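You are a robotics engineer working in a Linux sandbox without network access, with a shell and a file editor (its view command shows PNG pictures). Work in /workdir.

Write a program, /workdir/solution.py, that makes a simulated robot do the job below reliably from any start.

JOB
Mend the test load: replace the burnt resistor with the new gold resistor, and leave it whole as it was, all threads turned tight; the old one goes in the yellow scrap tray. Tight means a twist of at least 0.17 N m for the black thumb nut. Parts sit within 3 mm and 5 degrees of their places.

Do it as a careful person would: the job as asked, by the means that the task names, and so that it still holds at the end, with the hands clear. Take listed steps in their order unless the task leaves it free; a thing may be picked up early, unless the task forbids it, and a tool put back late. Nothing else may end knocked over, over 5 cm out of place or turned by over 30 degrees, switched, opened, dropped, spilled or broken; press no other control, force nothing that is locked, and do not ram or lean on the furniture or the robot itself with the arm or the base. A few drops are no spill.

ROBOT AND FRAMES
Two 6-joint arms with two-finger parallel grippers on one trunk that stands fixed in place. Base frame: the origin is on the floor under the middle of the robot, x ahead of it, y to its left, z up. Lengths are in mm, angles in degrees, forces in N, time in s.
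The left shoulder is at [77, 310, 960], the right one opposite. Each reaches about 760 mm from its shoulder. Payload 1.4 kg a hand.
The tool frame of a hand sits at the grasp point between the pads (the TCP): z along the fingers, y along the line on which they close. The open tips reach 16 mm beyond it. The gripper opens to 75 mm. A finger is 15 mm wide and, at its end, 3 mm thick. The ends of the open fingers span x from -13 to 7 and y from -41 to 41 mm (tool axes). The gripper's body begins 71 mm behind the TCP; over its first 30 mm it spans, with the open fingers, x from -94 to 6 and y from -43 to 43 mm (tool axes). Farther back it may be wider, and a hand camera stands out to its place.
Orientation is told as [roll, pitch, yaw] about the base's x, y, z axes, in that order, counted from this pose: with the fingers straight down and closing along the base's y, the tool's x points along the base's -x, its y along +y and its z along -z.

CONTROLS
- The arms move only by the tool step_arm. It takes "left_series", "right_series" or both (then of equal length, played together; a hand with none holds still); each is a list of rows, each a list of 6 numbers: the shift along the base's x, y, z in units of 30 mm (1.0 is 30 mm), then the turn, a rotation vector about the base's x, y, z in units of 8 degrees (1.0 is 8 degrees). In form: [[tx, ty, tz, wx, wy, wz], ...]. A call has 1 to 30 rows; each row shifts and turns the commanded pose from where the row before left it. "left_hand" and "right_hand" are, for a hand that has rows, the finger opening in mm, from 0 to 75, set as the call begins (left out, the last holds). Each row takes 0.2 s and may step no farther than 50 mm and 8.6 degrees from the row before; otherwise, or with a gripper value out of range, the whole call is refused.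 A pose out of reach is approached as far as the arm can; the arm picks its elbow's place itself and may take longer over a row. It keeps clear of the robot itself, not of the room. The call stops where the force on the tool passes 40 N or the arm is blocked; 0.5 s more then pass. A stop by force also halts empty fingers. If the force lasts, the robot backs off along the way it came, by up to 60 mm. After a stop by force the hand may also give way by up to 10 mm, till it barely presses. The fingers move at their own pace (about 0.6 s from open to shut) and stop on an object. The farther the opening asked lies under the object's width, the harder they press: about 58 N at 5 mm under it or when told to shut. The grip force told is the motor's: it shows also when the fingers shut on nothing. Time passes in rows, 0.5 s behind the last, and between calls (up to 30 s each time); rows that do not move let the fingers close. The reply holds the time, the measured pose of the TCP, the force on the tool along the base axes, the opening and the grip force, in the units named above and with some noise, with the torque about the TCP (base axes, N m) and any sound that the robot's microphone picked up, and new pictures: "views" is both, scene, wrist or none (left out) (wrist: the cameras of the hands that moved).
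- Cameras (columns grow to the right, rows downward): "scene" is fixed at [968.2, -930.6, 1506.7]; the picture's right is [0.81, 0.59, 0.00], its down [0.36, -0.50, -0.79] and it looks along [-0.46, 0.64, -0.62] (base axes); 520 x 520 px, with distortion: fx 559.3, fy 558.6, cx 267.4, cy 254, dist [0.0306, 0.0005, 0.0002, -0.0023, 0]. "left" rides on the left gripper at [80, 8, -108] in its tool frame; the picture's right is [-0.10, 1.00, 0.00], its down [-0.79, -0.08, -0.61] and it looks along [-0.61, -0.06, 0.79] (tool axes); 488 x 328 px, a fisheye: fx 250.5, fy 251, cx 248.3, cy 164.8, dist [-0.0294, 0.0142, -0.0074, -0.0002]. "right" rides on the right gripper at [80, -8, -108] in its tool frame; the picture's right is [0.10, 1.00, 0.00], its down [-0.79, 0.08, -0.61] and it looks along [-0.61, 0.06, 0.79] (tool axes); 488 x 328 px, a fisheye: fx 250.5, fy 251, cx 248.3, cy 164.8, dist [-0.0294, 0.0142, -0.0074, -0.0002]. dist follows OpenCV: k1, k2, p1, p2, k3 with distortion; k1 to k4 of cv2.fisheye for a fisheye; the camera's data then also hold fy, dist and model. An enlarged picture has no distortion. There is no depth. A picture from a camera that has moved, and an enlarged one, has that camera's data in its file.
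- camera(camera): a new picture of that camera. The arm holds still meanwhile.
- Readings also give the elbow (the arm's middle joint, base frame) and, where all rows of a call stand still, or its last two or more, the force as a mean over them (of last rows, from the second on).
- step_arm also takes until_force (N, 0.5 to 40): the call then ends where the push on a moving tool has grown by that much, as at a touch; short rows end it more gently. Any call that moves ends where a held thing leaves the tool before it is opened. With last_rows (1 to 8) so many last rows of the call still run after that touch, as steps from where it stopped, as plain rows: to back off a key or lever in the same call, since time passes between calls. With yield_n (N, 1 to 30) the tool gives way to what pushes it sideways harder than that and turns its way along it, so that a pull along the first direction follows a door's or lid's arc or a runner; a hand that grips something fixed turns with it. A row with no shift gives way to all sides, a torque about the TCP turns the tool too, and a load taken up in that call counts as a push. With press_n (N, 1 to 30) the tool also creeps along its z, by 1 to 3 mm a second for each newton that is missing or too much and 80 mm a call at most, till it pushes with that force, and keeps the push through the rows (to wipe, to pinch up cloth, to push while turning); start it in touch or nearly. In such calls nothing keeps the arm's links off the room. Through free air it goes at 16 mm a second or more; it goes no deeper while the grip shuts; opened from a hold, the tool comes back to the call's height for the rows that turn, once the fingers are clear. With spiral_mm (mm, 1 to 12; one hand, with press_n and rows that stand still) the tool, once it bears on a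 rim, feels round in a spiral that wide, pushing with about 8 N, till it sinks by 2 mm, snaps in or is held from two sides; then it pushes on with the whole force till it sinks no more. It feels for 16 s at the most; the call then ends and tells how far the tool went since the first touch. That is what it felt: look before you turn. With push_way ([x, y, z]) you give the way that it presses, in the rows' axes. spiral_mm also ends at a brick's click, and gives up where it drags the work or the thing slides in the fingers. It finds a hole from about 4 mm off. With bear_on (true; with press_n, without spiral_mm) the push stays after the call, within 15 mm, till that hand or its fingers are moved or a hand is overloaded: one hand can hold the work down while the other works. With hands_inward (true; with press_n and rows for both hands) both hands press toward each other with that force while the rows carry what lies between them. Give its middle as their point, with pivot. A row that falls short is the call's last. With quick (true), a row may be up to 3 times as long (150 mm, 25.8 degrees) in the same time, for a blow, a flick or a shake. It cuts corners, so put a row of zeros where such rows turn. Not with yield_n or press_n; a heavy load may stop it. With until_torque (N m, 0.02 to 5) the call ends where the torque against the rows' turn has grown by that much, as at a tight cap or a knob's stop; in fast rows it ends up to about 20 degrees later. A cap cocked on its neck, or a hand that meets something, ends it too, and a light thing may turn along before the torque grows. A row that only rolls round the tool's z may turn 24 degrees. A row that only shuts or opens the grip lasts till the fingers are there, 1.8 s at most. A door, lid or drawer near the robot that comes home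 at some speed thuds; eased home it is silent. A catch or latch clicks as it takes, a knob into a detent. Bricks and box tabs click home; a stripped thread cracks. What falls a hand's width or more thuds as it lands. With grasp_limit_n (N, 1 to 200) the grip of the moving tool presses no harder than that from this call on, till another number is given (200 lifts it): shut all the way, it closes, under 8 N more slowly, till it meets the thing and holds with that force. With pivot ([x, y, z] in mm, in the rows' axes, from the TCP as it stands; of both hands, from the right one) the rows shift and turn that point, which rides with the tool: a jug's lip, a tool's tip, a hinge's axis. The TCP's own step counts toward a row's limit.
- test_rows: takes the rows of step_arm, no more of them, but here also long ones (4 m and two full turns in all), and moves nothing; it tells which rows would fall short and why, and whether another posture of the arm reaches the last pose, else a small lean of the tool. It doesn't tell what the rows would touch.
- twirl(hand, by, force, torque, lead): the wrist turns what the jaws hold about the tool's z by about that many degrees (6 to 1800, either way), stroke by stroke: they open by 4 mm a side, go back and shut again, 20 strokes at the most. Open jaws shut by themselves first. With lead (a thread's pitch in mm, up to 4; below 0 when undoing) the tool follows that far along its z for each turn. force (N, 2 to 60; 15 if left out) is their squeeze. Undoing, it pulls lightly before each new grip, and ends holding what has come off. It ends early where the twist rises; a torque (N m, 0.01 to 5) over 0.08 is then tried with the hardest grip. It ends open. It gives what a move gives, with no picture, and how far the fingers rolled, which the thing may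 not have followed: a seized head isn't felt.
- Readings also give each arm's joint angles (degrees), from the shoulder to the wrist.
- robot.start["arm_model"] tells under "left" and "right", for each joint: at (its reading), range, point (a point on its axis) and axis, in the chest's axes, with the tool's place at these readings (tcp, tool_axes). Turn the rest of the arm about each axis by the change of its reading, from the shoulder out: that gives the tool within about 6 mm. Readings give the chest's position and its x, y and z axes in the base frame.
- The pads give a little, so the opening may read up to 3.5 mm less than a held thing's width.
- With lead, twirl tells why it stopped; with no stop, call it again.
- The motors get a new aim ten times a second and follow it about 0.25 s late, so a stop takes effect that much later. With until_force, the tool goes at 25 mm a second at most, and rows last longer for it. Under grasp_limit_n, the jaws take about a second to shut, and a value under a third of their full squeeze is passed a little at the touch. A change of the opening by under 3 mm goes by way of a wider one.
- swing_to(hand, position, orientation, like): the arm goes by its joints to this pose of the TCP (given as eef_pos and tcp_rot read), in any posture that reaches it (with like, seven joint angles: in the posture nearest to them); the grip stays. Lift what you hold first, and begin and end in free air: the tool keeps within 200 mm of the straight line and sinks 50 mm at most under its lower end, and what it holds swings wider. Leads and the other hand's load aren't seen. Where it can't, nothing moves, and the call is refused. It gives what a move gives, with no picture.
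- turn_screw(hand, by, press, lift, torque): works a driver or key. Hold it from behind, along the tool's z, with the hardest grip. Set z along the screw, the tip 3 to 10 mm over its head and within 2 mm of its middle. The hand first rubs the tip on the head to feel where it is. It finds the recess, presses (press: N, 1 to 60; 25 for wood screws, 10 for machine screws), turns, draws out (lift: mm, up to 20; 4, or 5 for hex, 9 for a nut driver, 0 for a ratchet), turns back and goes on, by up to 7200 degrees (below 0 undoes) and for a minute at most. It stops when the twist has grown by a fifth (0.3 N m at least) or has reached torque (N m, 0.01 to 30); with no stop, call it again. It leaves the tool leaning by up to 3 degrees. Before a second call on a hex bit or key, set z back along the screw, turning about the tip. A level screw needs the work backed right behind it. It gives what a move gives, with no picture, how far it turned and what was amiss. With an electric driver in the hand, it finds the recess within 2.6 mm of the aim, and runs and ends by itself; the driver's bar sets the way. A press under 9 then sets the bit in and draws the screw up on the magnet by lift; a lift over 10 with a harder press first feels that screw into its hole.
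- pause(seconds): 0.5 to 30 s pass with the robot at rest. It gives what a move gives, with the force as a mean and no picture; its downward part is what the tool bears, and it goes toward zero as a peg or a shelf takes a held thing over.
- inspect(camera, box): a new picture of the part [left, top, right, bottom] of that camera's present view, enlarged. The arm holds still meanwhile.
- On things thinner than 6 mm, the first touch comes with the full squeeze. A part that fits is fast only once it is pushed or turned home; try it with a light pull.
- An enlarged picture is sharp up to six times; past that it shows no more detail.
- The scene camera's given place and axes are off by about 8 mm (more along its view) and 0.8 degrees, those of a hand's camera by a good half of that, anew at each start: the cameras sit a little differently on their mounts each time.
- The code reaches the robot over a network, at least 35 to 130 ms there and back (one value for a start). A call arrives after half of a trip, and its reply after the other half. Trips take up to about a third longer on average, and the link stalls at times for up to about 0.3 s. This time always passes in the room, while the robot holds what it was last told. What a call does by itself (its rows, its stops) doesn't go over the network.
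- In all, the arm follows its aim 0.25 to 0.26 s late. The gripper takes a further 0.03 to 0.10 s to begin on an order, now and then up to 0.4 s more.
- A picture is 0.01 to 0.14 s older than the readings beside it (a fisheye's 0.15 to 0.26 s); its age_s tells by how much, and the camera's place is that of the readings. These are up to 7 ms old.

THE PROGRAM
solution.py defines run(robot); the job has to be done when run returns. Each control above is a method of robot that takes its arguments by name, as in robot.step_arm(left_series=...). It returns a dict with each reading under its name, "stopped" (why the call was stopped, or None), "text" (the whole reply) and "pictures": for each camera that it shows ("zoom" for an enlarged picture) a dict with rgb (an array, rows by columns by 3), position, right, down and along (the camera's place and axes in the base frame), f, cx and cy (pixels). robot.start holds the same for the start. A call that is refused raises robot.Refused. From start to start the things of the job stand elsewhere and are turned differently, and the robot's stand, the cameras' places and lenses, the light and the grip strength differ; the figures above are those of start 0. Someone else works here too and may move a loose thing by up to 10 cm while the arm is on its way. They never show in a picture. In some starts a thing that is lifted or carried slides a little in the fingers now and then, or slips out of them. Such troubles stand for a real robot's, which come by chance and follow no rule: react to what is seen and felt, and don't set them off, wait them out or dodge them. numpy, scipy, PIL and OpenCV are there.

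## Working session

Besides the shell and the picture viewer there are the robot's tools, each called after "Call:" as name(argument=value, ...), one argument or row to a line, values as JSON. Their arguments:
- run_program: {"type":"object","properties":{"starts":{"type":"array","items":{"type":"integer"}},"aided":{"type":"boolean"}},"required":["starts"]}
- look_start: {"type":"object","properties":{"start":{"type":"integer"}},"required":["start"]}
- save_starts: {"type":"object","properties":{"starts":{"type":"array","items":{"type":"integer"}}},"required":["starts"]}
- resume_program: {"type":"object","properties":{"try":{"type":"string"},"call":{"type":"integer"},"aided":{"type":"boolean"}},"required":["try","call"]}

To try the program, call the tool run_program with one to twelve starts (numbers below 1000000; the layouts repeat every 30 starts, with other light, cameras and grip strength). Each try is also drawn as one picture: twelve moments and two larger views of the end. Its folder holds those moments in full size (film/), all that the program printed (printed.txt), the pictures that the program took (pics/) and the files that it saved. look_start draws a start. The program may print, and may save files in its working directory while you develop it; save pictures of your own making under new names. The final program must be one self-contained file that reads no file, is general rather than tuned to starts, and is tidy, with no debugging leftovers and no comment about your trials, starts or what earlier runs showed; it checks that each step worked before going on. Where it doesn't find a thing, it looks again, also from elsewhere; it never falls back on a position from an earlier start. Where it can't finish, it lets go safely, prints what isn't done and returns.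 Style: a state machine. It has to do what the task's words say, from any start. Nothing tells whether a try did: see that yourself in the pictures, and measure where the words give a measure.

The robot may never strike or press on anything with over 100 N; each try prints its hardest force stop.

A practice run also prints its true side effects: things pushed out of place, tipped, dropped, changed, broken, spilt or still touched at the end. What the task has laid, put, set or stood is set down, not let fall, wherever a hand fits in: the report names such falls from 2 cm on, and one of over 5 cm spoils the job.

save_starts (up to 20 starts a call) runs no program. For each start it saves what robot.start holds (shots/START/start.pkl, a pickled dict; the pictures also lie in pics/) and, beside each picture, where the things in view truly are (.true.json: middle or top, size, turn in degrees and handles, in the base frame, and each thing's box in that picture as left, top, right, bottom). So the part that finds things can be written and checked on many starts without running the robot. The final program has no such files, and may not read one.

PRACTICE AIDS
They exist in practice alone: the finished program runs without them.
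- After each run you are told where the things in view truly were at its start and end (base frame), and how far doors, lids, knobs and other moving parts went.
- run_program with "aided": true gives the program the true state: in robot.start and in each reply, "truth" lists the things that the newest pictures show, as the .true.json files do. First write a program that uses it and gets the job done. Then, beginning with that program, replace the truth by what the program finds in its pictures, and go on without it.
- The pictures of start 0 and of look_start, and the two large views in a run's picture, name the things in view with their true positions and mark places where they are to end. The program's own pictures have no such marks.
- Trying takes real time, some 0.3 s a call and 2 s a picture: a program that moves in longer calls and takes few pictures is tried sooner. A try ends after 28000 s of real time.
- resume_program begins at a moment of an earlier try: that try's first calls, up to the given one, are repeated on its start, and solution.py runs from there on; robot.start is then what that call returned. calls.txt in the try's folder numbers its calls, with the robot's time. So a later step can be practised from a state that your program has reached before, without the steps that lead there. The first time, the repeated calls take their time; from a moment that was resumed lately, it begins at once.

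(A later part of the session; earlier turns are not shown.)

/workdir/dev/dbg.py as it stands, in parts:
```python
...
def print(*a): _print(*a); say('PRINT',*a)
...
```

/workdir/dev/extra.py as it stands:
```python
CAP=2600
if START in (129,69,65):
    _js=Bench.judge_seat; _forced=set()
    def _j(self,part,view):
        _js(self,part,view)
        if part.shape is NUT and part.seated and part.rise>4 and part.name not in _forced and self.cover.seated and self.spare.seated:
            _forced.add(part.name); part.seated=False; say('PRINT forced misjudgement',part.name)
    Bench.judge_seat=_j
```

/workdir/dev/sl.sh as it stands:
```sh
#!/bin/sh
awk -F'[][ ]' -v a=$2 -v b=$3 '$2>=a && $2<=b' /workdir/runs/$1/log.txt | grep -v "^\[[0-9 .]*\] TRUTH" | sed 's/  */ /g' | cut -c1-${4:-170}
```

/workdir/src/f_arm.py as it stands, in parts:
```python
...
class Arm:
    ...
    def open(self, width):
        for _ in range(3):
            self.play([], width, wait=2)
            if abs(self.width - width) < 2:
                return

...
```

Call:
run_program(
  starts=[130,100,129,81,68,89,69,65,78,70],
  aided=true,
)

```text
start 130: the program ran to its end; ended at 1081 s after 678 calls; force stops 0; side effects: none; picture: runs/024_start130/film.png
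truly, at the start (base frame, mm): black heat sink middle [360.0, 100.0, 844.0], turned -90.0 degrees; red vented cover middle [360.0, 100.0, 864.0], turned -90.0 degrees; gold resistor middle [360.0, 142.0, 826.0], turned -90.0 degrees; gold resistor middle [288.0, 320.0, 818.0], turned -78.0 degrees; gold resistor middle [360.0, 58.0, 826.0], turned -90.0 degrees; black thumb nut middle [360.0, 172.0, 863.0], turned -90.0 degrees; black thumb nut middle [360.0, 28.0, 863.0], turned -90.0 degrees; burnt resistor middle [360.0, 100.0, 826.0], turned -90.0 degrees; scrap tray top [360.0, -75.0, 812.0], turned -90.0 degrees; flux pen middle [476.0, -285.0, 806.0], turned -88.0 degrees; blue heat mat middle [550.0, -285.0, 801.0], turned -90.0 degrees; blue repair board middle [555.0, -285.0, 804.0], turned -90.0 degrees; flux brush middle [531.0, -153.0, 806.0], turned -10.0 degrees; clogged fume filter middle [680.0, -272.0, 882.0], turned -90.0 degrees; soldering iron cord middle [608.0, -453.0, 807.0]; fume fan middle [700.0, -272.0, 869.0], turned -90.0 degrees
truly, at the end (base frame, mm): black heat sink middle [361.0, 100.0, 844.0], turned -90.0 degrees; red vented cover middle [360.0, 101.0, 864.0], turned -90.0 degrees; gold resistor middle [361.0, 142.0, 826.0], turned -90.0 degrees; gold resistor middle [360.0, 100.0, 826.0], turned -90.0 degrees; gold resistor middle [360.0, 58.0, 826.0], turned -90.0 degrees; black thumb nut middle [361.0, 172.0, 863.0], turned 71.0 degrees; black thumb nut middle [360.0, 28.0, 863.0], turned 74.0 degrees; burnt resistor middle [359.0, -78.0, 822.0], turned -135.0 degrees; scrap tray top [360.0, -75.0, 812.0], turned -90.0 degrees; flux pen middle [476.0, -285.0, 806.0], turned -88.0 degrees; blue heat mat middle [550.0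, -285.0, 801.0], turned -90.0 degrees; blue repair board middle [555.0, -285.0, 804.0], turned -90.0 degrees; flux brush middle [531.0, -153.0, 806.0], turned -10.0 degrees; clogged fume filter middle [680.0, -272.0, 882.0], turned -90.0 degrees; test load case middle [360.0, 100.0, 835.0], turned -90.0 degrees; soldering iron cord middle [608.0, -453.0, 807.0]
truly, parts that move: tester contact arm turns from -40 (shut) to 0 (open) degrees: -40 at the start, -40 to -40 on the way, -40 at the end; fume fan switch turns from -12 (shut) to 12 (open) degrees: -12 at the start, -12 to -12 on the way, -12 at the end
The test load is mended.

start 100: the program ran to its end; ended at 1104 s after 670 calls; force stops 0; side effects: none; picture: runs/024_start100/film.png
truly, at the start (base frame, mm): black heat sink middle [360.0, 100.0, 844.0], turned -90.0 degrees; red vented cover middle [360.0, 100.0, 864.0], turned -90.0 degrees; gold resistor middle [288.0, 320.0, 818.0], turned -78.0 degrees; gold resistor middle [360.0, 58.0, 826.0], turned -90.0 degrees; black thumb nut middle [360.0, 172.0, 863.0], turned -90.0 degrees; black thumb nut middle [360.0, 28.0, 863.0], turned -90.0 degrees; scrap tray top [360.0, -75.0, 812.0], turned -90.0 degrees; flux pen middle [476.0, -285.0, 806.0], turned -88.0 degrees; blue heat mat middle [550.0, -285.0, 801.0], turned -90.0 degrees; blue repair board middle [555.0, -285.0, 804.0], turned -90.0 degrees; flux brush middle [531.0, -153.0, 806.0], turned -10.0 degrees; clogged fume filter middle [680.0, -272.0, 882.0], turned -90.0 degrees; soldering iron cord middle [608.0, -453.0, 807.0]; fume fan middle [700.0, -272.0, 869.0], turned -90.0 degrees; alcohol dispenser middle [640.0, -135.0, 842.0], turned -90.0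 degrees; fume fan switch middle [714.0, -312.0, 940.0], turned to -12.0 degrees (shut -12.0, open 12.0)
truly, at the end (base frame, mm): black heat sink middle [361.0, 99.0, 844.0], turned -90.0 degrees; red vented cover middle [362.0, 98.0, 864.0], turned -90.0 degrees; gold resistor middle [361.0, 141.0, 826.0], turned -90.0 degrees; gold resistor middle [361.0, 99.0, 826.0], turned -90.0 degrees; gold resistor middle [361.0, 57.0, 826.0], turned -90.0 degrees; black thumb nut middle [361.0, 171.0, 863.0], turned 79.0 degrees; black thumb nut middle [361.0, 27.0, 863.0], turned 54.0 degrees; burnt resistor middle [360.0, -80.0, 822.0], turned -135.0 degrees; scrap tray top [360.0, -76.0, 812.0], turned -90.0 degrees; flux pen middle [476.0, -285.0, 806.0], turned -88.0 degrees; blue heat mat middle [550.0, -285.0, 801.0], turned -90.0 degrees; blue repair board middle [555.0, -285.0, 804.0], turned -90.0 degrees; flux brush middle [531.0, -153.0, 806.0], turned -10.0 degrees; clogged fume filter middle [680.0, -272.0, 882.0], turned -90.0 degrees; test load case middle [361.0, 99.0, 835.0], turned -90.0 degrees; soldering iron cord middle [608.0, -453.0, 807.0]
truly, parts that move: fume fan switch turns from -12 (shut) to 12 (open) degrees: -12 at the start, -12 to -12 on the way, -12 at the end; tester contact arm turns from -40 (shut) to 0 (open) degrees: -40 at the start, -40 to -40 on the way, -40 at the end
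The test load is mended.

start 129: the program ran to its end; ended at 1214 s after 778 calls; force stops 2, the hardest at 40 N; side effects: none; picture: runs/024_start129/film.png
truly, at the start (base frame, mm): black heat sink middle [460.0, 0.0, 844.0], turned -90.0 degrees; red vented cover middle [460.0, 0.0, 864.0], turned -90.0 degrees; gold resistor middle [460.0, 42.0, 826.0], turned -90.0 degrees; gold resistor middle [505.0, 256.0, 814.0], turned -130.0 degrees; black thumb nut middle [460.0, 72.0, 863.0], turned -90.0 degrees; black thumb nut middle [460.0, -72.0, 863.0], turned -90.0 degrees; burnt resistor middle [460.0, 0.0, 826.0], turned -90.0 degrees; scrap tray top [460.0, -175.0, 812.0], turned -90.0 degrees; yellow scrap tray middle [460.0, -175.0, 821.0], turned -90.0 degrees; test load case middle [460.0, 0.0, 835.0], turned -90.0 degrees; teal kit board middle [450.0, 0.0, 806.0], turned -90.0 degrees; flux pen middle [576.0, -386.0, 806.0], turned -88.0 degrees; flux brush middle [631.0, -254.0, 806.0], turned -10.0 degrees; coin cell marked C middle [615.0, 228.0, 802.0], turned 30.0 degrees; coin cell marked B middle [603.0, 264.0, 802.0], turned 30.0 degrees
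truly, at the end (base frame, mm): black heat sink middle [460.0, -1.0, 844.0], turned -90.0 degrees; red vented cover middle [460.0, -1.0, 864.0], turned -90.0 degrees; gold resistor middle [460.0, 42.0, 826.0], turned -90.0 degrees; gold resistor middle [460.0, 0.0, 826.0], turned -90.0 degrees; gold resistor middle [460.0, -42.0, 826.0], turned -90.0 degrees; black thumb nut middle [460.0, 71.0, 863.0], turned 62.0 degrees; black thumb nut middle [460.0, -72.0, 863.0], turned 1.0 degrees; burnt resistor middle [460.0, -182.0, 822.0], turned -136.0 degrees; scrap tray top [460.0, -175.0, 812.0], turned -90.0 degrees; test load case middle [460.0, 0.0, 835.0], turned -90.0 degrees; teal kit board middle [450.0, 0.0, 806.0], turned -90.0 degrees; yellow scrap tray middle [460.0, -175.0, 821.0], turned -90.0 degrees; coin cell marked C middle [615.0, 228.0, 802.0], turned 30.0 degrees; coin cell marked B middle [603.0, 264.0, 802.0], turned 30.0 degrees; coin cell marked A middle [615.0, 300.0, 802.0], turned 30.0 degrees; mini USB plug middle [746.0, 74.0, 811.0], turned -178.0 degrees
truly, parts that move: power source slide switch slides from 0 (shut) to 3 (open) mm: 0 at the start, 0 to 0 on the way, 0 at the end; tester contact arm turns from -40 (shut) to 0 (open) degrees: -40 at the start, -40 to -40 on the way, -40 at the end; BTN0 button slides from 0 (shut) to 1 (open) mm: -0 at the start, -0 to -0 on the way, -0 at the end; development board RESET button slides from 0 (shut) to 1 (open) mm: -0 at the start, -0 to -0 on the way, -0 at the end; HALT key slides from 0 (shut) to 2 (open) mm: -0 at the start, -0 to -0 on the way, -0 at the end; top drawer unit drawer slides from 0 (shut) to 455 (open) mm: 0 at the start, 0 to 0 on the way, 0 at the end; BTN1 button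 slides from 0 (shut) to 1 (open) mm: -0 at the start, -0 to -0 on the way, -0 at the end; coin cell clip spring slides from 0 (shut) to 1 (open) mm: -0 at the start, -0 to -0 on the way, -0 at the end
Could not fit the right thumb nut: the arm did not get where it was sent
Could not fit the right thumb nut: stopped in row 1 (left hand): the force on the tool passed its limit at 40 N (the readings are from after the stop); the commanded pose is now the measured one
Could not fit the right thumb nut: stopped in row 2 (left hand): the force on the tool passed its limit at 40 N (the readings are from after the stop); the commanded pose is now the measured one
The test load is mended.

start 81: the program ran to its end; ended at 1128 s after 703 calls; force stops 0; side effects: none; picture: runs/024_start81/film.png
truly, at the start (base frame, mm): black heat sink middle [360.0, 100.0, 844.0], turned -90.0 degrees; red vented cover middle [360.0, 100.0, 864.0], turned -90.0 degrees; gold resistor middle [314.0, 310.0, 818.0], turned -13.0 degrees; black thumb nut middle [360.0, 172.0, 863.0], turned -90.0 degrees; black thumb nut middle [360.0, 28.0, 863.0], turned -90.0 degrees; scrap tray top [360.0, -75.0, 812.0], turned -90.0 degrees; yellow scrap tray middle [360.0, -75.0, 821.0], turned -90.0 degrees; test load case middle [360.0, 100.0, 835.0], turned -90.0 degrees; teal kit board middle [350.0, 100.0, 806.0], turned -90.0 degrees; flux brush middle [531.0, -154.0, 806.0], turned -10.0 degrees; flux pen middle [476.0, -286.0, 806.0], turned -88.0 degrees; coin cell marked C middle [515.0, 328.0, 802.0], turned 30.0 degrees; coin cell marked B middle [503.0, 364.0, 802.0], turned 30.0 degrees; coin cell marked A middle [515.0, 400.0, 802.0], turned 30.0 degrees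; blue heat mat middle [550.0, -285.0, 801.0], turned -90.0 degrees; blue repair board middle [555.0, -285.0, 804.0], turned -90.0 degrees
truly, at the end (base frame, mm): black heat sink middle [360.0, 99.0, 844.0], turned -90.0 degrees; red vented cover middle [361.0, 99.0, 864.0], turned -90.0 degrees; gold resistor middle [360.0, 141.0, 826.0], turned -90.0 degrees; gold resistor middle [360.0, 99.0, 826.0], turned -91.0 degrees; gold resistor middle [360.0, 57.0, 826.0], turned -90.0 degrees; black thumb nut middle [360.0, 171.0, 863.0], turned 33.0 degrees; black thumb nut middle [360.0, 27.0, 863.0], turned 48.0 degrees; burnt resistor middle [358.0, -80.0, 822.0], turned -135.0 degrees; scrap tray top [360.0, -76.0, 812.0], turned -90.0 degrees; test load case middle [360.0, 99.0, 835.0], turned -90.0 degrees; teal kit board middle [350.0, 100.0, 806.0], turned -90.0 degrees; yellow scrap tray middle [360.0, -76.0, 821.0], turned -90.0 degrees; test load leaflet middle [348.0, -471.0, 933.0], turned -90.0 degrees; coin cell marked C middle [515.0, 328.0, 802.0], turned 30.0 degrees; coin cell marked B middle [503.0, 364.0, 802.0], turned 30.0 degrees; flux pen middle [476.0, -286.0, 806.0], turned -88.0 degrees
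truly, parts that move: power source slide switch slides from 0 (shut) to 3 (open) mm: 0 at the start, 0 to 0 on the way, 0 at the end; tester contact arm turns from -40 (shut) to 0 (open) degrees: -40 at the start, -40 to -40 on the way, -40 at the end; BTN0 button slides from 0 (shut) to 1 (open) mm: -0 at the start, -0 to -0 on the way, -0 at the end; BTN1 button slides from 0 (shut) to 1 (open) mm: -0 at the start, -0 to -0 on the way, -0 at the end
The test load is mended.

start 68: the program ran to its end; ended at 1255 s after 794 calls; force stops 0; side effects: none; picture: runs/024_start68/film.png
truly, at the start (base frame, mm): black heat sink middle [410.0, 150.0, 844.0], turned -90.0 degrees; red vented cover middle [410.0, 150.0, 864.0], turned -90.0 degrees; gold resistor middle [292.0, 111.0, 809.0], turned 177.0 degrees; black thumb nut middle [410.0, 222.0, 863.0], turned -90.0 degrees; black thumb nut middle [410.0, 78.0, 863.0], turned -90.0 degrees; scrap tray top [410.0, -25.0, 812.0], turned -90.0 degrees; test load leaflet middle [388.0, -417.0, 933.0], turned -89.0 degrees; test load case middle [410.0, 150.0, 835.0], turned -90.0 degrees; teal kit board middle [400.0, 150.0, 806.0], turned -90.0 degrees; yellow scrap tray middle [410.0, -25.0, 821.0], turned -90.0 degrees; coin cell marked C middle [565.0, 378.0, 802.0], turned 30.0 degrees; coin cell marked B middle [553.0, 414.0, 802.0], turned 30.0 degrees; coin cell marked A middle [565.0, 450.0, 802.0], turned 30.0 degrees; mini USB plug middle [696.0, 224.0, 811.0], turned -178.0 degrees; flux pen middle [526.0, -235.0, 806.0], turned -88.0 degrees; dark red radio development board middle [698.0, 155.0, 808.0], turned 2.0 degrees
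truly, at the end (base frame, mm): black heat sink middle [411.0, 150.0, 844.0], turned -90.0 degrees; red vented cover middle [411.0, 149.0, 864.0], turned -90.0 degrees; gold resistor middle [410.0, 191.0, 826.0], turned -90.0 degrees; gold resistor middle [410.0, 149.0, 826.0], turned -90.0 degrees; gold resistor middle [410.0, 107.0, 826.0], turned -90.0 degrees; black thumb nut middle [411.0, 221.0, 863.0], turned 73.0 degrees; black thumb nut middle [410.0, 77.0, 863.0], turned 47.0 degrees; burnt resistor middle [411.0, -26.0, 822.0], turned -135.0 degrees; scrap tray top [410.0, -25.0, 812.0], turned -90.0 degrees; test load case middle [410.0, 149.0, 835.0], turned -90.0 degrees; teal kit board middle [400.0, 150.0, 806.0], turned -90.0 degrees; yellow scrap tray middle [410.0, -25.0, 821.0], turned -90.0 degrees; test load leaflet middle [388.0, -417.0, 933.0], turned -89.0 degrees; coin cell marked C middle [565.0, 378.0, 802.0], turned 30.0 degrees; coin cell marked B middle [553.0, 414.0, 802.0], turned 30.0 degrees; dark red radio development board middle [698.0, 155.0, 808.0], turned 2.0 degrees
truly, parts that move: tester contact arm turns from -40 (shut) to 0 (open) degrees: -40 at the start, -40 to -40 on the way, -40 at the end; power source slide switch slides from 0 (shut) to 3 (open) mm: 0 at the start, 0 to 0 on the way, 0 at the end; SAVE key slides from 0 (shut) to 2 (open) mm: -0 at the start, -0 to -0 on the way, -0 at the end
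The test load is mended.

start 89: the program ran to its end; ended at 1180 s after 737 calls; force stops 0; side effects: none; picture: runs/024_start89/film.png
truly, at the start (base frame, mm): black heat sink middle [360.0, 150.0, 844.0], turned -90.0 degrees; red vented cover middle [360.0, 150.0, 864.0], turned -90.0 degrees; gold resistor middle [360.0, 192.0, 826.0], turned -90.0 degrees; gold resistor middle [312.0, 284.0, 818.0], turned 74.0 degrees; black thumb nut middle [360.0, 222.0, 863.0], turned -90.0 degrees; black thumb nut middle [360.0, 78.0, 863.0], turned -90.0 degrees; scrap tray top [360.0, -25.0, 812.0], turned -90.0 degrees; flux pen middle [476.0, -235.0, 806.0], turned -88.0 degrees; blue heat mat middle [550.0, -235.0, 801.0], turned -90.0 degrees; blue repair board middle [555.0, -235.0, 804.0], turned -90.0 degrees; soldering iron cord middle [608.0, -403.0, 807.0]; clogged fume filter middle [680.0, -222.0, 882.0], turned -90.0 degrees; flux brush middle [531.0, -103.0, 806.0], turned -10.0 degrees; test load leaflet middle [343.0, -432.0, 933.0], turned -89.0 degrees; fume fan middle [700.0, -222.0, 869.0], turned -90.0 degrees; fume fan switch middle [714.0, -262.0, 940.0], turned to -12.0 degrees (shut -12.0, open 12.0)
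truly, at the end (base frame, mm): black heat sink middle [361.0, 149.0, 844.0], turned -90.0 degrees; red vented cover middle [361.0, 149.0, 864.0], turned -90.0 degrees; gold resistor middle [361.0, 192.0, 826.0], turned -90.0 degrees; gold resistor middle [360.0, 150.0, 826.0], turned -90.0 degrees; gold resistor middle [360.0, 108.0, 826.0], turned -90.0 degrees; black thumb nut middle [361.0, 222.0, 863.0], turned 67.0 degrees; black thumb nut middle [360.0, 78.0, 863.0], turned 47.0 degrees; burnt resistor middle [361.0, -28.0, 822.0], turned -135.0 degrees; scrap tray top [361.0, -26.0, 812.0], turned -90.0 degrees; flux pen middle [476.0, -235.0, 806.0], turned -88.0 degrees; blue heat mat middle [550.0, -235.0, 801.0], turned -90.0 degrees; blue repair board middle [555.0, -235.0, 804.0], turned -90.0 degrees; soldering iron cord middle [608.0, -403.0, 807.0]; clogged fume filter middle [680.0, -222.0, 882.0], turned -90.0 degrees; test load case middle [360.0, 150.0, 835.0], turned -90.0 degrees; teal kit board middle [350.0, 150.0, 806.0], turned -90.0 degrees
truly, parts that move: fume fan switch turns from -12 (shut) to 12 (open) degrees: -12 at the start, -12 to -12 on the way, -12 at the end; tester contact arm turns from -40 (shut) to 0 (open) degrees: -40 at the start, -40 to -40 on the way, -40 at the end
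The test load is mended.

start 69: the program ran to its end; ended at 1301 s after 790 calls; force stops 0; side effects: none; picture: runs/024_start69/film.png
truly, at the start (base frame, mm): black heat sink middle [460.0, 0.0, 844.0], turned -90.0 degrees; red vented cover middle [460.0, 0.0, 864.0], turned -90.0 degrees; gold resistor middle [460.0, 42.0, 826.0], turned -90.0 degrees; gold resistor middle [505.0, 256.0, 814.0], turned -130.0 degrees; gold resistor middle [460.0, -42.0, 826.0], turned -90.0 degrees; black thumb nut middle [460.0, 72.0, 863.0], turned -90.0 degrees; black thumb nut middle [460.0, -72.0, 863.0], turned -90.0 degrees; burnt resistor middle [460.0, 0.0, 826.0], turned -90.0 degrees; scrap tray top [460.0, -175.0, 812.0], turned -90.0 degrees; test load case middle [460.0, 0.0, 835.0], turned -90.0 degrees; teal kit board middle [450.0, 0.0, 806.0], turned -90.0 degrees; yellow scrap tray middle [460.0, -175.0, 821.0], turned -90.0 degrees; coin cell marked C middle [615.0, 228.0, 802.0], turned 30.0 degrees; coin cell marked B middle [603.0, 264.0, 802.0], turned 30.0 degrees
truly, at the end (base frame, mm): black heat sink middle [459.0, 0.0, 844.0], turned -90.0 degrees; red vented cover middle [460.0, -1.0, 864.0], turned -90.0 degrees; gold resistor middle [460.0, 42.0, 826.0], turned -90.0 degrees; gold resistor middle [460.0, 0.0, 826.0], turned -90.0 degrees; gold resistor middle [460.0, -42.0, 826.0], turned -90.0 degrees; black thumb nut middle [460.0, 72.0, 863.0], turned 53.0 degrees; black thumb nut middle [460.0, -72.0, 863.0], turned -79.0 degrees; burnt resistor middle [460.0, -180.0, 822.0], turned -135.0 degrees; scrap tray top [460.0, -175.0, 812.0], turned -90.0 degrees; test load case middle [460.0, 0.0,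 835.0], turned -90.0 degrees; teal kit board middle [450.0, 0.0, 806.0], turned -90.0 degrees; yellow scrap tray middle [460.0, -175.0, 821.0], turned -90.0 degrees; coin cell marked C middle [615.0, 228.0, 802.0], turned 30.0 degrees; coin cell marked B middle [603.0, 264.0, 802.0], turned 30.0 degrees; coin cell marked A middle [615.0, 300.0, 802.0], turned 30.0 degrees; mini USB plug middle [746.0, 74.0, 811.0], turned -178.0 degrees
truly, parts that move: power source slide switch slides from 0 (shut) to 3 (open) mm: 0 at the start, 0 to 0 on the way, 0 at the end; tester contact arm turns from -40 (shut) to 0 (open) degrees: -40 at the start, -40 to -40 on the way, -40 at the end; development board RESET button slides from 0 (shut) to 1 (open) mm: -0 at the start, -0 to -0 on the way, -0 at the end; BTN1 button slides from 0 (shut) to 1 (open) mm: -0 at the start, -0 to -0 on the way, -0 at the end; BTN0 button slides from 0 (shut) to 1 (open) mm: -0 at the start, -0 to -0 on the way, -0 at the end; SAVE key slides from 0 (shut) to 2 (open) mm: -0 at the start, -0 to -0 on the way, -0 at the end
Could not fit the cover: the cover does not show where it should be
The test load is mended.

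start 65: the program ran to its end; ended at 1255 s after 786 calls; force stops 0; side effects: none; picture: runs/024_start65/film.png
truly, at the start (base frame, mm): black heat sink middle [510.0, 100.0, 844.0], turned -90.0 degrees; red vented cover middle [510.0, 100.0, 864.0], turned -90.0 degrees; gold resistor middle [510.0, 142.0, 826.0], turned -90.0 degrees; gold resistor middle [407.0, 98.0, 816.0], turned 136.0 degrees; gold resistor middle [510.0, 58.0, 826.0], turned -90.0 degrees; black thumb nut middle [510.0, 172.0, 863.0], turned -90.0 degrees; black thumb nut middle [510.0, 28.0, 863.0], turned -90.0 degrees; burnt resistor middle [510.0, 100.0, 826.0], turned -90.0 degrees; test load leaflet middle [493.0, -453.0, 933.0], turned -92.0 degrees; yellow scrap tray middle [510.0, -75.0, 821.0], turned -90.0 degrees; flux pen middle [626.0, -285.0, 806.0], turned -88.0 degrees; test load case middle [510.0, 100.0, 835.0], turned -90.0 degrees; teal kit board middle [500.0, 100.0, 806.0], turned -90.0 degrees; blue heat mat middle [700.0, -285.0, 801.0], turned -90.0 degrees; blue repair board middle [705.0, -285.0, 804.0], turned -90.0 degrees
truly, at the end (base frame, mm): black heat sink middle [511.0, 100.0, 844.0], turned -90.0 degrees; red vented cover middle [511.0, 99.0, 864.0], turned -90.0 degrees; gold resistor middle [510.0, 142.0, 826.0], turned -90.0 degrees; gold resistor middle [510.0, 100.0, 826.0], turned -90.0 degrees; gold resistor middle [510.0, 58.0, 826.0], turned -90.0 degrees; black thumb nut middle [511.0, 172.0, 863.0], turned 80.0 degrees; black thumb nut middle [510.0, 28.0, 863.0], turned 28.0 degrees; burnt resistor middle [512.0, -78.0, 822.0], turned -135.0 degrees; scrap tray top [510.0, -75.0, 812.0], turned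 -90.0 degrees; test load case middle [510.0, 100.0, 835.0], turned -90.0 degrees; teal kit board middle [500.0, 100.0, 806.0], turned -90.0 degrees; test load leaflet middle [493.0, -453.0, 933.0], turned -92.0 degrees; yellow scrap tray middle [510.0, -75.0, 821.0], turned -90.0 degrees; flux pen middle [626.0, -285.0, 806.0], turned -88.0 degrees; coin cell marked B middle [653.0, 364.0, 802.0], turned 30.0 degrees; blue heat mat middle [700.0, -285.0, 801.0], turned -90.0 degrees
truly, parts that move: power source slide switch slides from 0 (shut) to 3 (open) mm: 0 at the start, 0 to 0 on the way, 0 at the end; tester contact arm turns from -40 (shut) to 0 (open) degrees: -40 at the start, -40 to -40 on the way, -40 at the end; BTN0 button slides from 0 (shut) to 1 (open) mm: -0 at the start, -0 to -0 on the way, -0 at the end
The test load is mended.

start 78: the program ran to its end; ended at 1269 s after 784 calls; force stops 0; side effects: none; picture: runs/024_start78/film.png
truly, at the start (base frame, mm): red vented cover middle [510.0, 100.0, 864.0], turned -90.0 degrees; gold resistor middle [510.0, 142.0, 826.0], turned -90.0 degrees; gold resistor middle [513.0, 358.0, 809.0], turned 142.0 degrees; gold resistor middle [510.0, 58.0, 826.0], turned -90.0 degrees; black thumb nut middle [510.0, 172.0, 863.0], turned -90.0 degrees; black thumb nut middle [510.0, 28.0, 863.0], turned -90.0 degrees; burnt resistor middle [510.0, 100.0, 826.0], turned -90.0 degrees; scrap tray top [510.0, -75.0, 812.0], turned -90.0 degrees; test load leaflet middle [500.0, -483.0, 933.0], turned -90.0 degrees; yellow scrap tray middle [510.0, -75.0, 821.0], turned -90.0 degrees; flux pen middle [626.0, -285.0, 806.0], turned -88.0 degrees; blue heat mat middle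 [700.0, -285.0, 801.0], turned -90.0 degrees; blue repair board middle [705.0, -285.0, 804.0], turned -90.0 degrees; flux brush middle [681.0, -153.0, 806.0], turned -10.0 degrees
truly, at the end (base frame, mm): black heat sink middle [510.0, 100.0, 844.0], turned -90.0 degrees; red vented cover middle [510.0, 99.0, 864.0], turned -90.0 degrees; gold resistor middle [510.0, 141.0, 826.0], turned -90.0 degrees; gold resistor middle [510.0, 99.0, 826.0], turned -90.0 degrees; gold resistor middle [510.0, 57.0, 826.0], turned -90.0 degrees; black thumb nut middle [510.0, 171.0, 863.0], turned 122.0 degrees; black thumb nut middle [510.0, 27.0, 863.0], turned -33.0 degrees; burnt resistor middle [512.0, -79.0, 822.0], turned -134.0 degrees; scrap tray top [510.0, -75.0, 812.0], turned -90.0 degrees; test load case middle [510.0, 99.0, 835.0], turned -90.0 degrees; teal kit board middle [500.0, 100.0, 806.0], turned -90.0 degrees; test load leaflet middle [500.0, -483.0, 933.0], turned -90.0 degrees; yellow scrap tray middle [510.0, -75.0, 821.0], turned -90.0 degrees; flux pen middle [626.0, -285.0, 806.0], turned -88.0 degrees; coin cell marked C middle [665.0, 328.0, 802.0], turned 30.0 degrees; coin cell marked B middle [653.0, 364.0, 802.0], turned 30.0 degrees
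truly, parts that move: tester contact arm turns from -40 (shut) to 0 (open) degrees: -40 at the start, -40 to -40 on the way, -40 at the end; power source slide switch slides from 0 (shut) to 3 (open) mm: 0 at the start, 0 to 0 on the way, 0 at the end; BTN0 button slides from 0 (shut) to 1 (open) mm: -0 at the start, -0 to -0 on the way, -0 at the end; coin cell clip spring slides from 0 (shut) to 1 (open) mm: -0 at the start, -0 to -0 on the way, -0 at the end
The test load is mended.

start 70: the program ran to its end; ended at 1094 s after 685 calls; force stops 0; side effects: none; picture: runs/024_start70/film.png
truly, at the start (base frame, mm): black heat sink middle [360.0, 100.0, 844.0], turned -90.0 degrees; red vented cover middle [360.0, 100.0, 864.0], turned -90.0 degrees; gold resistor middle [288.0, 320.0, 818.0], turned -78.0 degrees; black thumb nut middle [360.0, 172.0, 863.0], turned -90.0 degrees; black thumb nut middle [360.0, 28.0, 863.0], turned -90.0 degrees; scrap tray top [360.0, -75.0, 812.0], turned -90.0 degrees; flux pen middle [476.0, -285.0, 806.0], turned -88.0 degrees; blue heat mat middle [550.0, -285.0, 801.0], turned -90.0 degrees; blue repair board middle [555.0, -285.0, 804.0], turned -90.0 degrees; flux brush middle [531.0, -153.0, 806.0], turned -10.0 degrees; clogged fume filter middle [680.0, -272.0, 882.0], turned -90.0 degrees; soldering iron cord middle [608.0, -453.0, 807.0]; fume fan middle [700.0, -272.0, 869.0], turned -90.0 degrees; alcohol dispenser middle [640.0, -135.0, 842.0], turned -90.0 degrees; fume fan switch middle [714.0, -312.0, 940.0], turned to -12.0 degrees (shut -12.0, open 12.0); test load case middle [360.0, 100.0, 835.0], turned -90.0 degrees
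truly, at the end (base frame, mm): black heat sink middle [360.0, 100.0, 844.0], turned -90.0 degrees; red vented cover middle [361.0, 99.0, 864.0], turned -90.0 degrees; gold resistor middle [361.0, 142.0, 826.0], turned -90.0 degrees; gold resistor middle [361.0, 100.0, 826.0], turned -90.0 degrees; gold resistor middle [361.0, 58.0, 826.0], turned -90.0 degrees; black thumb nut middle [361.0, 172.0, 863.0], turned 67.0 degrees; black thumb nut middle [361.0, 28.0, 863.0], turned 43.0 degrees; burnt resistor middle [360.0, -78.0, 822.0], turned -135.0 degrees; scrap tray top [360.0, -75.0, 812.0], turned -90.0 degrees; flux pen middle [476.0, -285.0, 806.0], turned -88.0 degrees; blue heat mat middle [550.0, -285.0, 801.0], turned -90.0 degrees; blue repair board middle [555.0, -285.0, 804.0], turned -90.0 degrees; flux brush middle [531.0, -153.0, 806.0], turned -10.0 degrees; clogged fume filter middle [680.0, -272.0, 882.0], turned -90.0 degrees; test load case middle [361.0, 100.0, 835.0], turned -90.0 degrees; soldering iron cord middle [608.0, -453.0, 807.0]
truly, parts that move: fume fan switch turns from -12 (shut) to 12 (open) degrees: -12 at the start, -12 to -12 on the way, -12 at the end; tester contact arm turns from -40 (shut) to 0 (open) degrees: -40 at the start, -40 to -40 on the way, -40 at the end
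The test load is mended.
```

```bash
cd /workdir; cp old/solution_run022.py solution.py; grep -h PRINT runs/024_start{129,69,65}/log.txt | cut -c1-110; N=$(grep "PRINT Could" runs/024_start129/log.txt | head -1 | sed 's/\[\([0-9]*\).*/\1/'); sh dev/sl.sh 024_start129 $((N-22)) $((N+26)) 175 | grep -v "convinces\|fit NUT\|fit COVER" | sed 's/M \[[^]]*\]//' | head -90
```

```text
[523 798.5] PRINT forced misjudgement left thumb nut
[668 1018.4] PRINT Could not fit the right thumb nut: the arm did not get where it was sent
[669 1020.0] PRINT Could not fit the right thumb nut: stopped in row 1 (left hand): the force on the tool pass
[671 1021.8] PRINT Could not fit the right thumb nut: stopped in row 2 (left hand): the force on the tool pass
[676 1028.7] PRINT forced misjudgement right thumb nut
[778 1213.9] PRINT The test load is mended.
[413 699.3] PRINT Could not fit the cover: the cover does not show where it should be
[531 866.7] PRINT forced misjudgement left thumb nut
[685 1110.1] PRINT forced misjudgement right thumb nut
[790 1301.1] PRINT The test load is mended.
[527 823.5] PRINT forced misjudgement left thumb nut
[688 1073.8] PRINT forced misjudgement right thumb nut
[786 1255.4] PRINT The test load is mended.
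[646 995.2] SEE right thumb nut (array([ -8.1, -75.3, 84.5]), -76, 3) held TRUE [([0.0, 72.0, 63.0], 62.0, 0), ([-8.0, -76.0, 83.0], 37.0, 4)]
[647 997.4] align.settle at [ 5.6 -69.5 80.4] [14. 33. 1.] err [ 0.5 0.6 -0. 0.4 0.1 -0.1] F [-1.7 0.8 -1.9]  w 22.5 30.9
[648 999.1] align.settle at [ 5.1 -70. 80.3] [14. 32. 1.] err [ 0.1 0.1 -0.1 0.3 0.2 0.1] F [ 3.7 -5.1 -0.3]  w 22.5 29.9
[650 999.1] SEE right thumb nut (array([ -3.9, -73.1, 77. ]), -76, 1) held TRUE [([0.0, 72.0, 63.0], 62.0, 0), ([-4.0, -74.0, 76.0], 37.0, 1)]
[651 1001.2] align.settle at [ 4.9 -70.2 77.6] [14. 33. 0.] err [-0. 0. -1. 0.1 0. -0.2] F [ 3.2 -5.6 -0.4]  w 22.5 30.7
[653 1001.2] SEE right thumb nut (array([ -1.4, -71.8, 75.3]), -76, 0) held TRUE [([0.0, 72.0, 63.0], 62.0, 0), ([-1.0, -73.0, 74.0], 36.0, 0)]
[655 1002.5] start_thread.feel at [ 5.1 -69.8 76.6] [14. 33. 0.] err [ 0.3 0.4 -0.3 -0. -0.1 -0.2] F [ 4.7 -6.4 0.4]  w 22.5 30.9
[656 1003.5] start_thread.feel at [ 5.6 -70.7 77.3] [14. 33. -0.] err [ 0.8 -0.4 1.7 -0.1 -0.3 -0.1] F [ 1.1 -2.1 0.2]  w 22.5 30.8
[657 1007.3] g.start_thread at [ 0.2 -81.6 76.3] [-106. 34. 1.] err [ 3.3 -2.9 5.6 -1.3 -0.4 0.2] F [-5.8 2.5 3. ]  w 22.5 30.6
[658 1008.2] start_thread.relax at [ -1.9 -79.6 73.2] [-106. 33. 0.] err [-2. 1.9 -3.1 0.6 0.7 -0.3] F [-6.6 2.9 -7.5]  w 22.5 30.6
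[659 1010.0] takes_off.shut at [ -1.9 -79.6 73.2] [-106. 33. 0.] err [-2. 1.9 -3.1 0.6 0.7 -0.3] F [-5.9 3.4 -5.9]  w 22.5 30.5
[661 1011.1] comes_free.feel at [ -1.8 -79.6 73.8] [-106. 33. 0.] err [-1.9 1.9 -5.2 0.9 0.7 -0.2] F [-5.5 2.6 -8.9]  w 22.5 30.4
[662 1012.1] comes_free.feel at [ -1.5 -79.6 75.4] [-106. 33. 0.] err [-1.6 1.9 -6.2 1.1 0.6 -0.1] F [ -6.7 3.6 -10.1]  w 22.5 30.3
[663 1013.0] comes_free.feel at [ -0.9 -79. 77.3] [-106. 33. -0.] err [-1.1 2.5 -6.9 1.3 0.6 -0.1] F [-8.5 5.2 -9.6]  w 22.5 30.6
[665 1014.8] takes_off.go at [ -1.7 -80. 72.4] [-106. 33. -0.] err [ 0.3 -0.5 -0.8 0.2 0.2 0. ] F [ 8.1 -4.6 3.4]  w 22.5 31.1
[665 1014.8] STATE leave_on_thread | fit the right thumb nut tries 0.25
[666 1015.7] leave_on_thread.relax at [ -2.2 -80.7 72.4] [-106. 33. -0.] err [-0.5 -0.7 0. 0.1 0.1 -0. ] F [-9.8 5.5 -5.5]  w 22.5 30.7
[666 1015.7] STATE let_go | fit the right thumb nut tries 0.25
[667 1016.9] let_go.open at [ -0.9 -82.5 75.3] [-106. 33. 0.] err [ 0.8 -2.4 2.9 -0.2 -0.3 -0.1] F [-6.5 6. -1.3]  w 44.4 0.0
[668 1018.4] let_go.go at [ 9.6 -92. 104.4] [-108. 34. 3.] err [10.2 -9.3 -1.1 -1.8 -2.1 -0.2] F [-23.4 17.5 -10.7]  w 44.4 0.0
[668 1018.4] PRINT Could not fit the right thumb nut: the arm did not get where it was sent
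[668 1018.4] STATE recover | fit the right thumb nut tries 1.25
[669 1020.0] STOP stopped in row 1 (left hand): the force on the tool passed its limit at 40 N (the readings are from after the stop); the commanded pose is now the measured o
[669 1020.0] PRINT Could not fit the right thumb nut: stopped in row 1 (left hand): the force on the tool passed its limit at 40 N (the readings are from after the stop); the 
[669 1020.0] STATE recover | fit the right thumb nut tries 2.25
[670 1021.0] recover.relax at [ 8.3 -92. 102. ] [-108. 36. 3.] err [ 1. -1. 0.2 -0.2 -0.3 -0. ] F [-12. 8.6 -6.5]  w 44.4 0.0
[671 1021.8] STOP stopped in row 2 (left hand): the force on the tool passed its limit at 40 N (the readings are from after the stop); the commanded pose is now the measured o
[671 1021.8] PRINT Could not fit the right thumb nut: stopped in row 2 (left hand): the force on the tool passed its limit at 40 N (the readings are from after the stop); the 
[671 1021.8] STATE recover | fit the right thumb nut tries 3.25
[672 1022.8] recover.relax at [ 5.8 -87.9 94.1] [-107. 36. 1.] err [-0.2 -0.4 -0.8 0. 0.1 0. ] F [ 6.6 -4.2 0.4]  w 44.4 0.1
[673 1024.3] recover.go at [ 7. -87.7 131.6] [-107. 48. 1.] err [ 1.1 0.2 1.6 -0.1 -0.1 0.4] F [ 8.3 -4.4 1.1]  w 44.4 0.1
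[673 1024.3] STATE begin | fit the right thumb nut tries 3.25
[673 1024.3] STATE put_in | fit the right thumb nut tries 3.5
[674 1028.7] travel.go at [-39.3 -34.1 154. ] [-46. 16. 1.] err [ 0.5 -1.6 3.3 0.3 -0.8 -0.4] F [-5.8 5.7 -3.1]  w 44.4 0.0
[676 1028.7] SEE right thumb nut (array([ -1.7, -71.5, 71.1]), 0, 0) TRUE [([0.0, 72.0, 63.0], 62.0, 0), ([0.0, -72.0, 68.0], -84.0, 0)]
[676 1028.7] PRINT forced misjudgement right thumb nut
[676 1028.7] STATE approach | fit the right thumb nut tries 3.5
[676 1028.7] WAY 3.63 (90, 24, 44, 3.5, 0, 0, 0, 0) [-60. 36. 0.]
[677 1031.7] travel.go at [ -0.8 -72.1 124.8] [-60. 36. 0.] err [ 0.7 -0.3 1. 0.3 -0.2 0.1] F [ 4.2 -4.3 1.3]  w 44.4 0.0
[678 1031.7] SEE right thumb nut (array([ 1.3, -71.2, 70.6]), -152, 0) TRUE [([0.0, 72.0, 63.0], 62.0, 0), ([0.0, -72.0, 68.0], -84.0, 0)]
[679 1033.2] approach.go at [ 2.7 -71.6 99.5] [-62. 36. 0.] err [ 1.4 -0.4 2.1 0.1 -0.4 0.1] F [-0.8 0.4 1.8]  w 44.4 0.0
[680 1035.0] approach.settle at [ 2.9 -71. 92.7] [-63. 36. 0.] err [ 1.6 0.2 1.3 0. -0.3 -0.1] F [-1.2 0.7 0.3]  w 44.4 0.1
[681 1035.0] SEE right thumb nut (array([ 1.4, -71.2, 69.2]), -151, 0) TRUE [([0.0, 72.0, 63.0], 62.0, 0), ([0.0, -72.0, 68.0], -84.0, 0)]
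[681 1035.0] STATE grasp | fit the right thumb nut tries 3.5
[682 1036.9] grasp.settle at [ 2.5 -71.4 92.2] [-61. 36. 1.] err [ 1. -0.2 2.3 0.2 -0.5 0.3] F [-0.4 -1. 2.6]  w 44.4 0.1
[683 1038.6] grasp.settle at [ 1.8 -71.8 91. ] [-61. 36. 0.] err [ 0.4 -0.6 1.1 0.1 -0.3 -0.1] F [-0.5 0.1 2.1]  w 44.4 0.0
[684 1039.6] grasp.feel at [ 2. -72.1 84.9] [-61. 36. 0.] err [ 0.5 -0.8 0.4 0.1 -0.2 -0. ] F [-0.3 -0.8 1.2]  w 44.4 0.1
[685 1040.6] grasp.feel at [ 1.9 -71.9 79.4] [-61. 36. 0.] err [ 0.4 -0.5 0.8 0.1 -0.2 -0. ] F [-0.5 0.4 2. ]  w 44.4 0.1
[686 1041.5] grasp.feel at [ 1.1 -72.4 72.6] [-61. 36. 0.] err [-0.4 -1. -0.1 0.1 -0.2 -0.1] F [ 0.7 -0.2 1.1]  w 44.4 0.1
[687 1044.1] grasp.shut at [ 1.6 -72.9 72.8] [-62. 36. 0.] err [ 0.1 -1.5 0. 0. -0.3 -0.3] F [ 2.5 -2. 4.1]  w 22.6 32.7
[687 1044.1] STATE lift | fit the right thumb nut tries 3.5
[689 1045.2] comes_free.feel at [ 0.6 -72.3 74.9] [-62. 36. 0.] err [-0.9 -0.9 -0.5 0.2 -0.2 -0.3] F [-4. 2.5 -8.6]  w 22.6 32.9
[690 1046.2] comes_free.feel at [ 1.2 -71.6 76.8] [-62. 36. 0.] err [-0.2 -0.3 -1.2 0.5 -0.1 -0.3] F [ 1.6 -1.7 -8.9]  w 22.6 32.7
[691 1047.2] comes_free.feel at [ 1.3 -71.1 77.3] [-61. 36. 0.] err [-0.1 0.2 -3.4 0.4 -0.1 -0.2] F [ -1.6 1.7 -10.8]  w 22.6 32.3
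[693 1048.7] lift.go at [ -0.3 -73.2 72.9] [-62. 36. 1.] err [-1.8 -0.3 0.1 0.6 -0.1 -0.4] F [-0.5 0.7 3.1]  w 22.6 32.7
[693 1048.7] STATE leave_on_thread | fit the right thumb nut tries 3.5
[694 1049.7] leave_on_thread.relax at [ -0.4 -73.9 73.4] [-62. 36. 1.] err [-0.1 -0.8 0.6 0. -0. 0. ] F [-4.7 4.3 -2.3]  w 22.5 32.2
[694 1049.7] STATE let_go | fit the right thumb nut tries 3.5
```

```bash
cd /workdir; python3 - <<'E'
import pickle,numpy as np
D=pickle.load(open('runs/024_start129/dbg.pkl','rb'))
for n in (638,640,642,644,657,658,665,667,668,669,670,671,672,673):
    k,kw,r=D['calls'][n-1]
    if k=='step_arm': print(n,r['left_joint angles'],r['left_eef_pos'],r['left_elbow'],r['left_wrist_force'],[ (a,str(b)[:90]) for a,b in r.items() if 'reach' in a])
E
sh dev/sl.sh 024_start129 622 646 175 | grep -v "convinces\|fit NUT\|fit COVER" | sed 's/M \[[^]]*\]//' | head -40; ls runs/024_start129/film
```

```text
638 [49.8, 51.5, 0.0, 51.5, 55.8, 118.1, 62.0] [446.2, -88.4, 897.5] [208.1, 124.0, 1121.0] [5.1, -5.9, 0.0] []
640 [42.8, 35.7, 0.0, 81.6, 22.5, 84.8, 1.0] [446.3, -78.5, 904.1] [187.3, 180.6, 1175.4] [2.1, -1.9, -0.7] []
642 [36.0, 53.8, 0.0, 46.9, 60.5, 52.9, -62.1] [456.0, -72.9, 904.9] [247.9, 161.2, 1112.8] [-7.1, 4.8, -1.5] []
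644 [49.8, 51.4, 0.0, 51.0, 56.3, 118.3, 62.3] [446.7, -88.6, 901.2] [206.5, 126.2, 1123.3] [-4.6, 6.6, -1.5] []
657 [37.7, 56.6, 0.0, 43.0, 61.1, 56.1, -61.1] [457.7, -83.5, 895.9] [249.0, 154.3, 1107.0] [-5.8, 2.5, 3.0] []
658 [37.6, 57.3, 0.0, 42.4, 62.2, 56.0, -61.4] [455.7, -81.7, 892.6] [253.5, 151.3, 1101.5] [-6.6, 2.9, -7.5] []
665 [37.6, 57.8, 0.0, 41.6, 62.7, 56.0, -61.4] [456.0, -82.2, 891.8] [254.2, 151.2, 1099.2] [8.1, -4.6, 3.4] []
667 [37.8, 58.3, 0.0, 39.8, 63.5, 56.1, -61.3] [456.8, -84.6, 894.8] [253.9, 148.6, 1095.2] [-6.5, 6.0, -1.3] []
668 [37.8, 64.7, 0.0, 21.3, 73.0, 56.0, -61.4] [467.5, -93.4, 924.6] [265.1, 141.7, 1075.9] [-23.4, 17.5, -10.7] []
669 [37.4, 62.7, 0.0, 26.1, 70.7, 54.2, -61.9] [465.3, -92.0, 921.9] [260.5, 141.5, 1080.2] [-5.1, 3.2, -2.4] []
670 [37.4, 62.6, 0.0, 26.4, 70.2, 54.2, -61.9] [466.3, -93.0, 922.2] [263.2, 145.2, 1080.5] [-12.0, 8.6, -6.5] []
671 [37.0, 63.0, 0.0, 27.0, 70.7, 53.6, -61.9] [464.2, -88.7, 914.8] [265.6, 144.6, 1081.0] [6.8, -4.6, -0.3] []
672 [37.0, 63.0, 0.0, 27.3, 70.5, 53.6, -61.9] [464.0, -89.1, 914.0] [265.6, 144.6, 1081.0] [6.6, -4.2, 0.4] []
673 [33.5, 54.3, 0.0, 39.8, 62.1, 41.9, -61.3] [464.8, -84.9, 951.8] [257.1, 169.9, 1115.1] [8.3, -4.4, 1.1] []
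[622 965.7] approach.settle at [ 54.1 124.7 35.6] [-47. 36. 0.] err [-0.5 0.6 0.6 0.1 -0.1 0.2] F [-0.1 0.1 2.1]  w 44.3 0.1
[623 965.7] SEE right thumb nut (array([ 55.3, 123.6, 14.3]), -143, 0) TRUE [([0.0, 72.0, 63.0], 62.0, 0), ([46.0, 128.0, 15.0], -22.0, 0)]
[623 965.7] STATE grasp | fit the right thumb nut tries 0.25
[624 967.6] grasp.settle at [ 55. 123.6 34.7] [-53. 36. 0.] err [-0.3 -0. -0.3 0.2 -0.1 0.2] F [-2.5 -0.6 1.6]  w 44.3 0.0
[625 968.5] grasp.feel at [ 55.3 123.9 29.7] [-53. 36. -0.] err [ 0.1 0.3 0.6 -0.2 0. -0.1] F [ 0.1 -0.7 1.7]  w 44.3 0.0
[626 969.5] grasp.feel at [ 54.9 123.5 23.2] [-53. 36. -0.] err [-0.3 -0.1 -0.1 -0.3 0.1 -0.1] F [-2.3 0.5 1. ]  w 44.3 0.1
[627 970.5] grasp.feel at [ 55.4 123.9 18. ] [-53. 36. -0.] err [ 0.2 0.3 0.5 -0.3 -0.1 -0.1] F [ 1. -0.2 2.1]  w 44.3 0.1
[628 972.8] grasp.shut at [ 54.8 122.3 17.5] [-53. 36. -0.] err [-0.3 -1.2 0. -0.5 0.1 -0.2] F [-3.6 1.7 2.4]  w 22.8 33.5
[628 972.8] STATE lift | fit the right thumb nut tries 0.25
[629 973.8] lift.feel at [ 55.8 122.6 21.6] [-53. 36. -0.] err [ 0.7 -0.9 1.4 -0.4 0.2 -0.2] F [-3.3 0.5 -2.2]  w 22.8 33.7
[630 974.7] lift.feel at [ 55.7 122.5 23.6] [-53. 36. -0.] err [ 0.5 -1. 0.8 -0.3 0.3 -0.2] F [-0.4 0.2 -2.2]  w 22.8 33.1
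[631 975.7] lift.feel at [ 56.3 122. 26.6] [-53. 36. -0.] err [ 1.2 -1.6 1.2 -0.3 0.2 -0.1] F [ 0.2 -0.1 -1.9]  w 22.8 33.0
[632 977.1] lift.go at [ 56.4 121.4 40.1] [-53. 36. -0.] err [ 0.1 -0.6 1.4 -0. 0.1 -0.1] F [ 0.6 -0.3 -1.5]  w 22.8 33.9
[632 977.1] STATE carry | fit the right thumb nut tries 0.25
[633 977.1] SEE right thumb nut (array([ 53.6, 125. , 39. ]), -143, 0) held TRUE [([0.0, 72.0, 63.0], 62.0, 0), ([48.0, 128.0, 36.0], -23.0, 0)]
[633 977.1] STATE start_thread | fit the right thumb nut tries 0.25
[634 981.7] travel.go at [ 1.3 -72.2 94. ] [14. 36. 0.] err [ 1.3 -0.3 0.7 0.2 0.2 -0. ] F [-4.7 5.2 -1.6]  w 22.6 31.2
[635 981.7] fit STUD [ -1.53 -71.9 55. ] [-0. -0. 0.] d [-1.53 0.1 -0. ] sup 0.94 36
[636 983.3] travel.go at [ -2.5 -74.1 108.5] [14. 36. 0.] err [-0.9 -2.1 -0.7 0.1 -0. -0.3] F [ 4.3 -5.9 1.3]  w 22.6 31.5
[638 984.5] measure.go at [ -2.5 -73.2 82.7] [14. 36. -0.] err [-1. -1.2 -1.5 -0.1 0.3 -0.3] F [ 5.1 -5.9 0. ]  w 22.6 31.6
[640 987.5] measure.go at [ -1. -71.9 83.7] [-46. 36. -0.] err [ 0.6 0.1 -0.5 -0.3 0.1 -0.1] F [ 2.1 -1.9 -0.7]  w 22.6 31.4
[642 990.5] measure.go at [ -0.9 -71.7 85.2] [-106. 36. 0.] err [ 0.6 0.2 1. -0.2 0. 0.1] F [-7.1 4.8 -1.5]  w 22.6 31.5
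[644 995.2] measure.go at [ -4.9 -75.5 85.2] [14. 36. -0.] err [-0.4 -1.7 1.7 -0.2 -0. -0.1] F [-4.6 6.6 -1.5]  w 22.5 30.7
[646 995.2] SEE right thumb nut (array([ -8.1, -75.3, 84.5]), -76, 3) held TRUE [([0.0, 72.0, 63.0], 62.0, 0), ([-8.0, -76.0, 83.0], 37.0, 4)]
00_0s.png
01_37s.png
02_84s.png
03_144s.png
04_209s.png
05_293s.png
06_408s.png
07_566s.png
08_738s.png
09_911s.png
10_1065s.png
11_1214s.png
```

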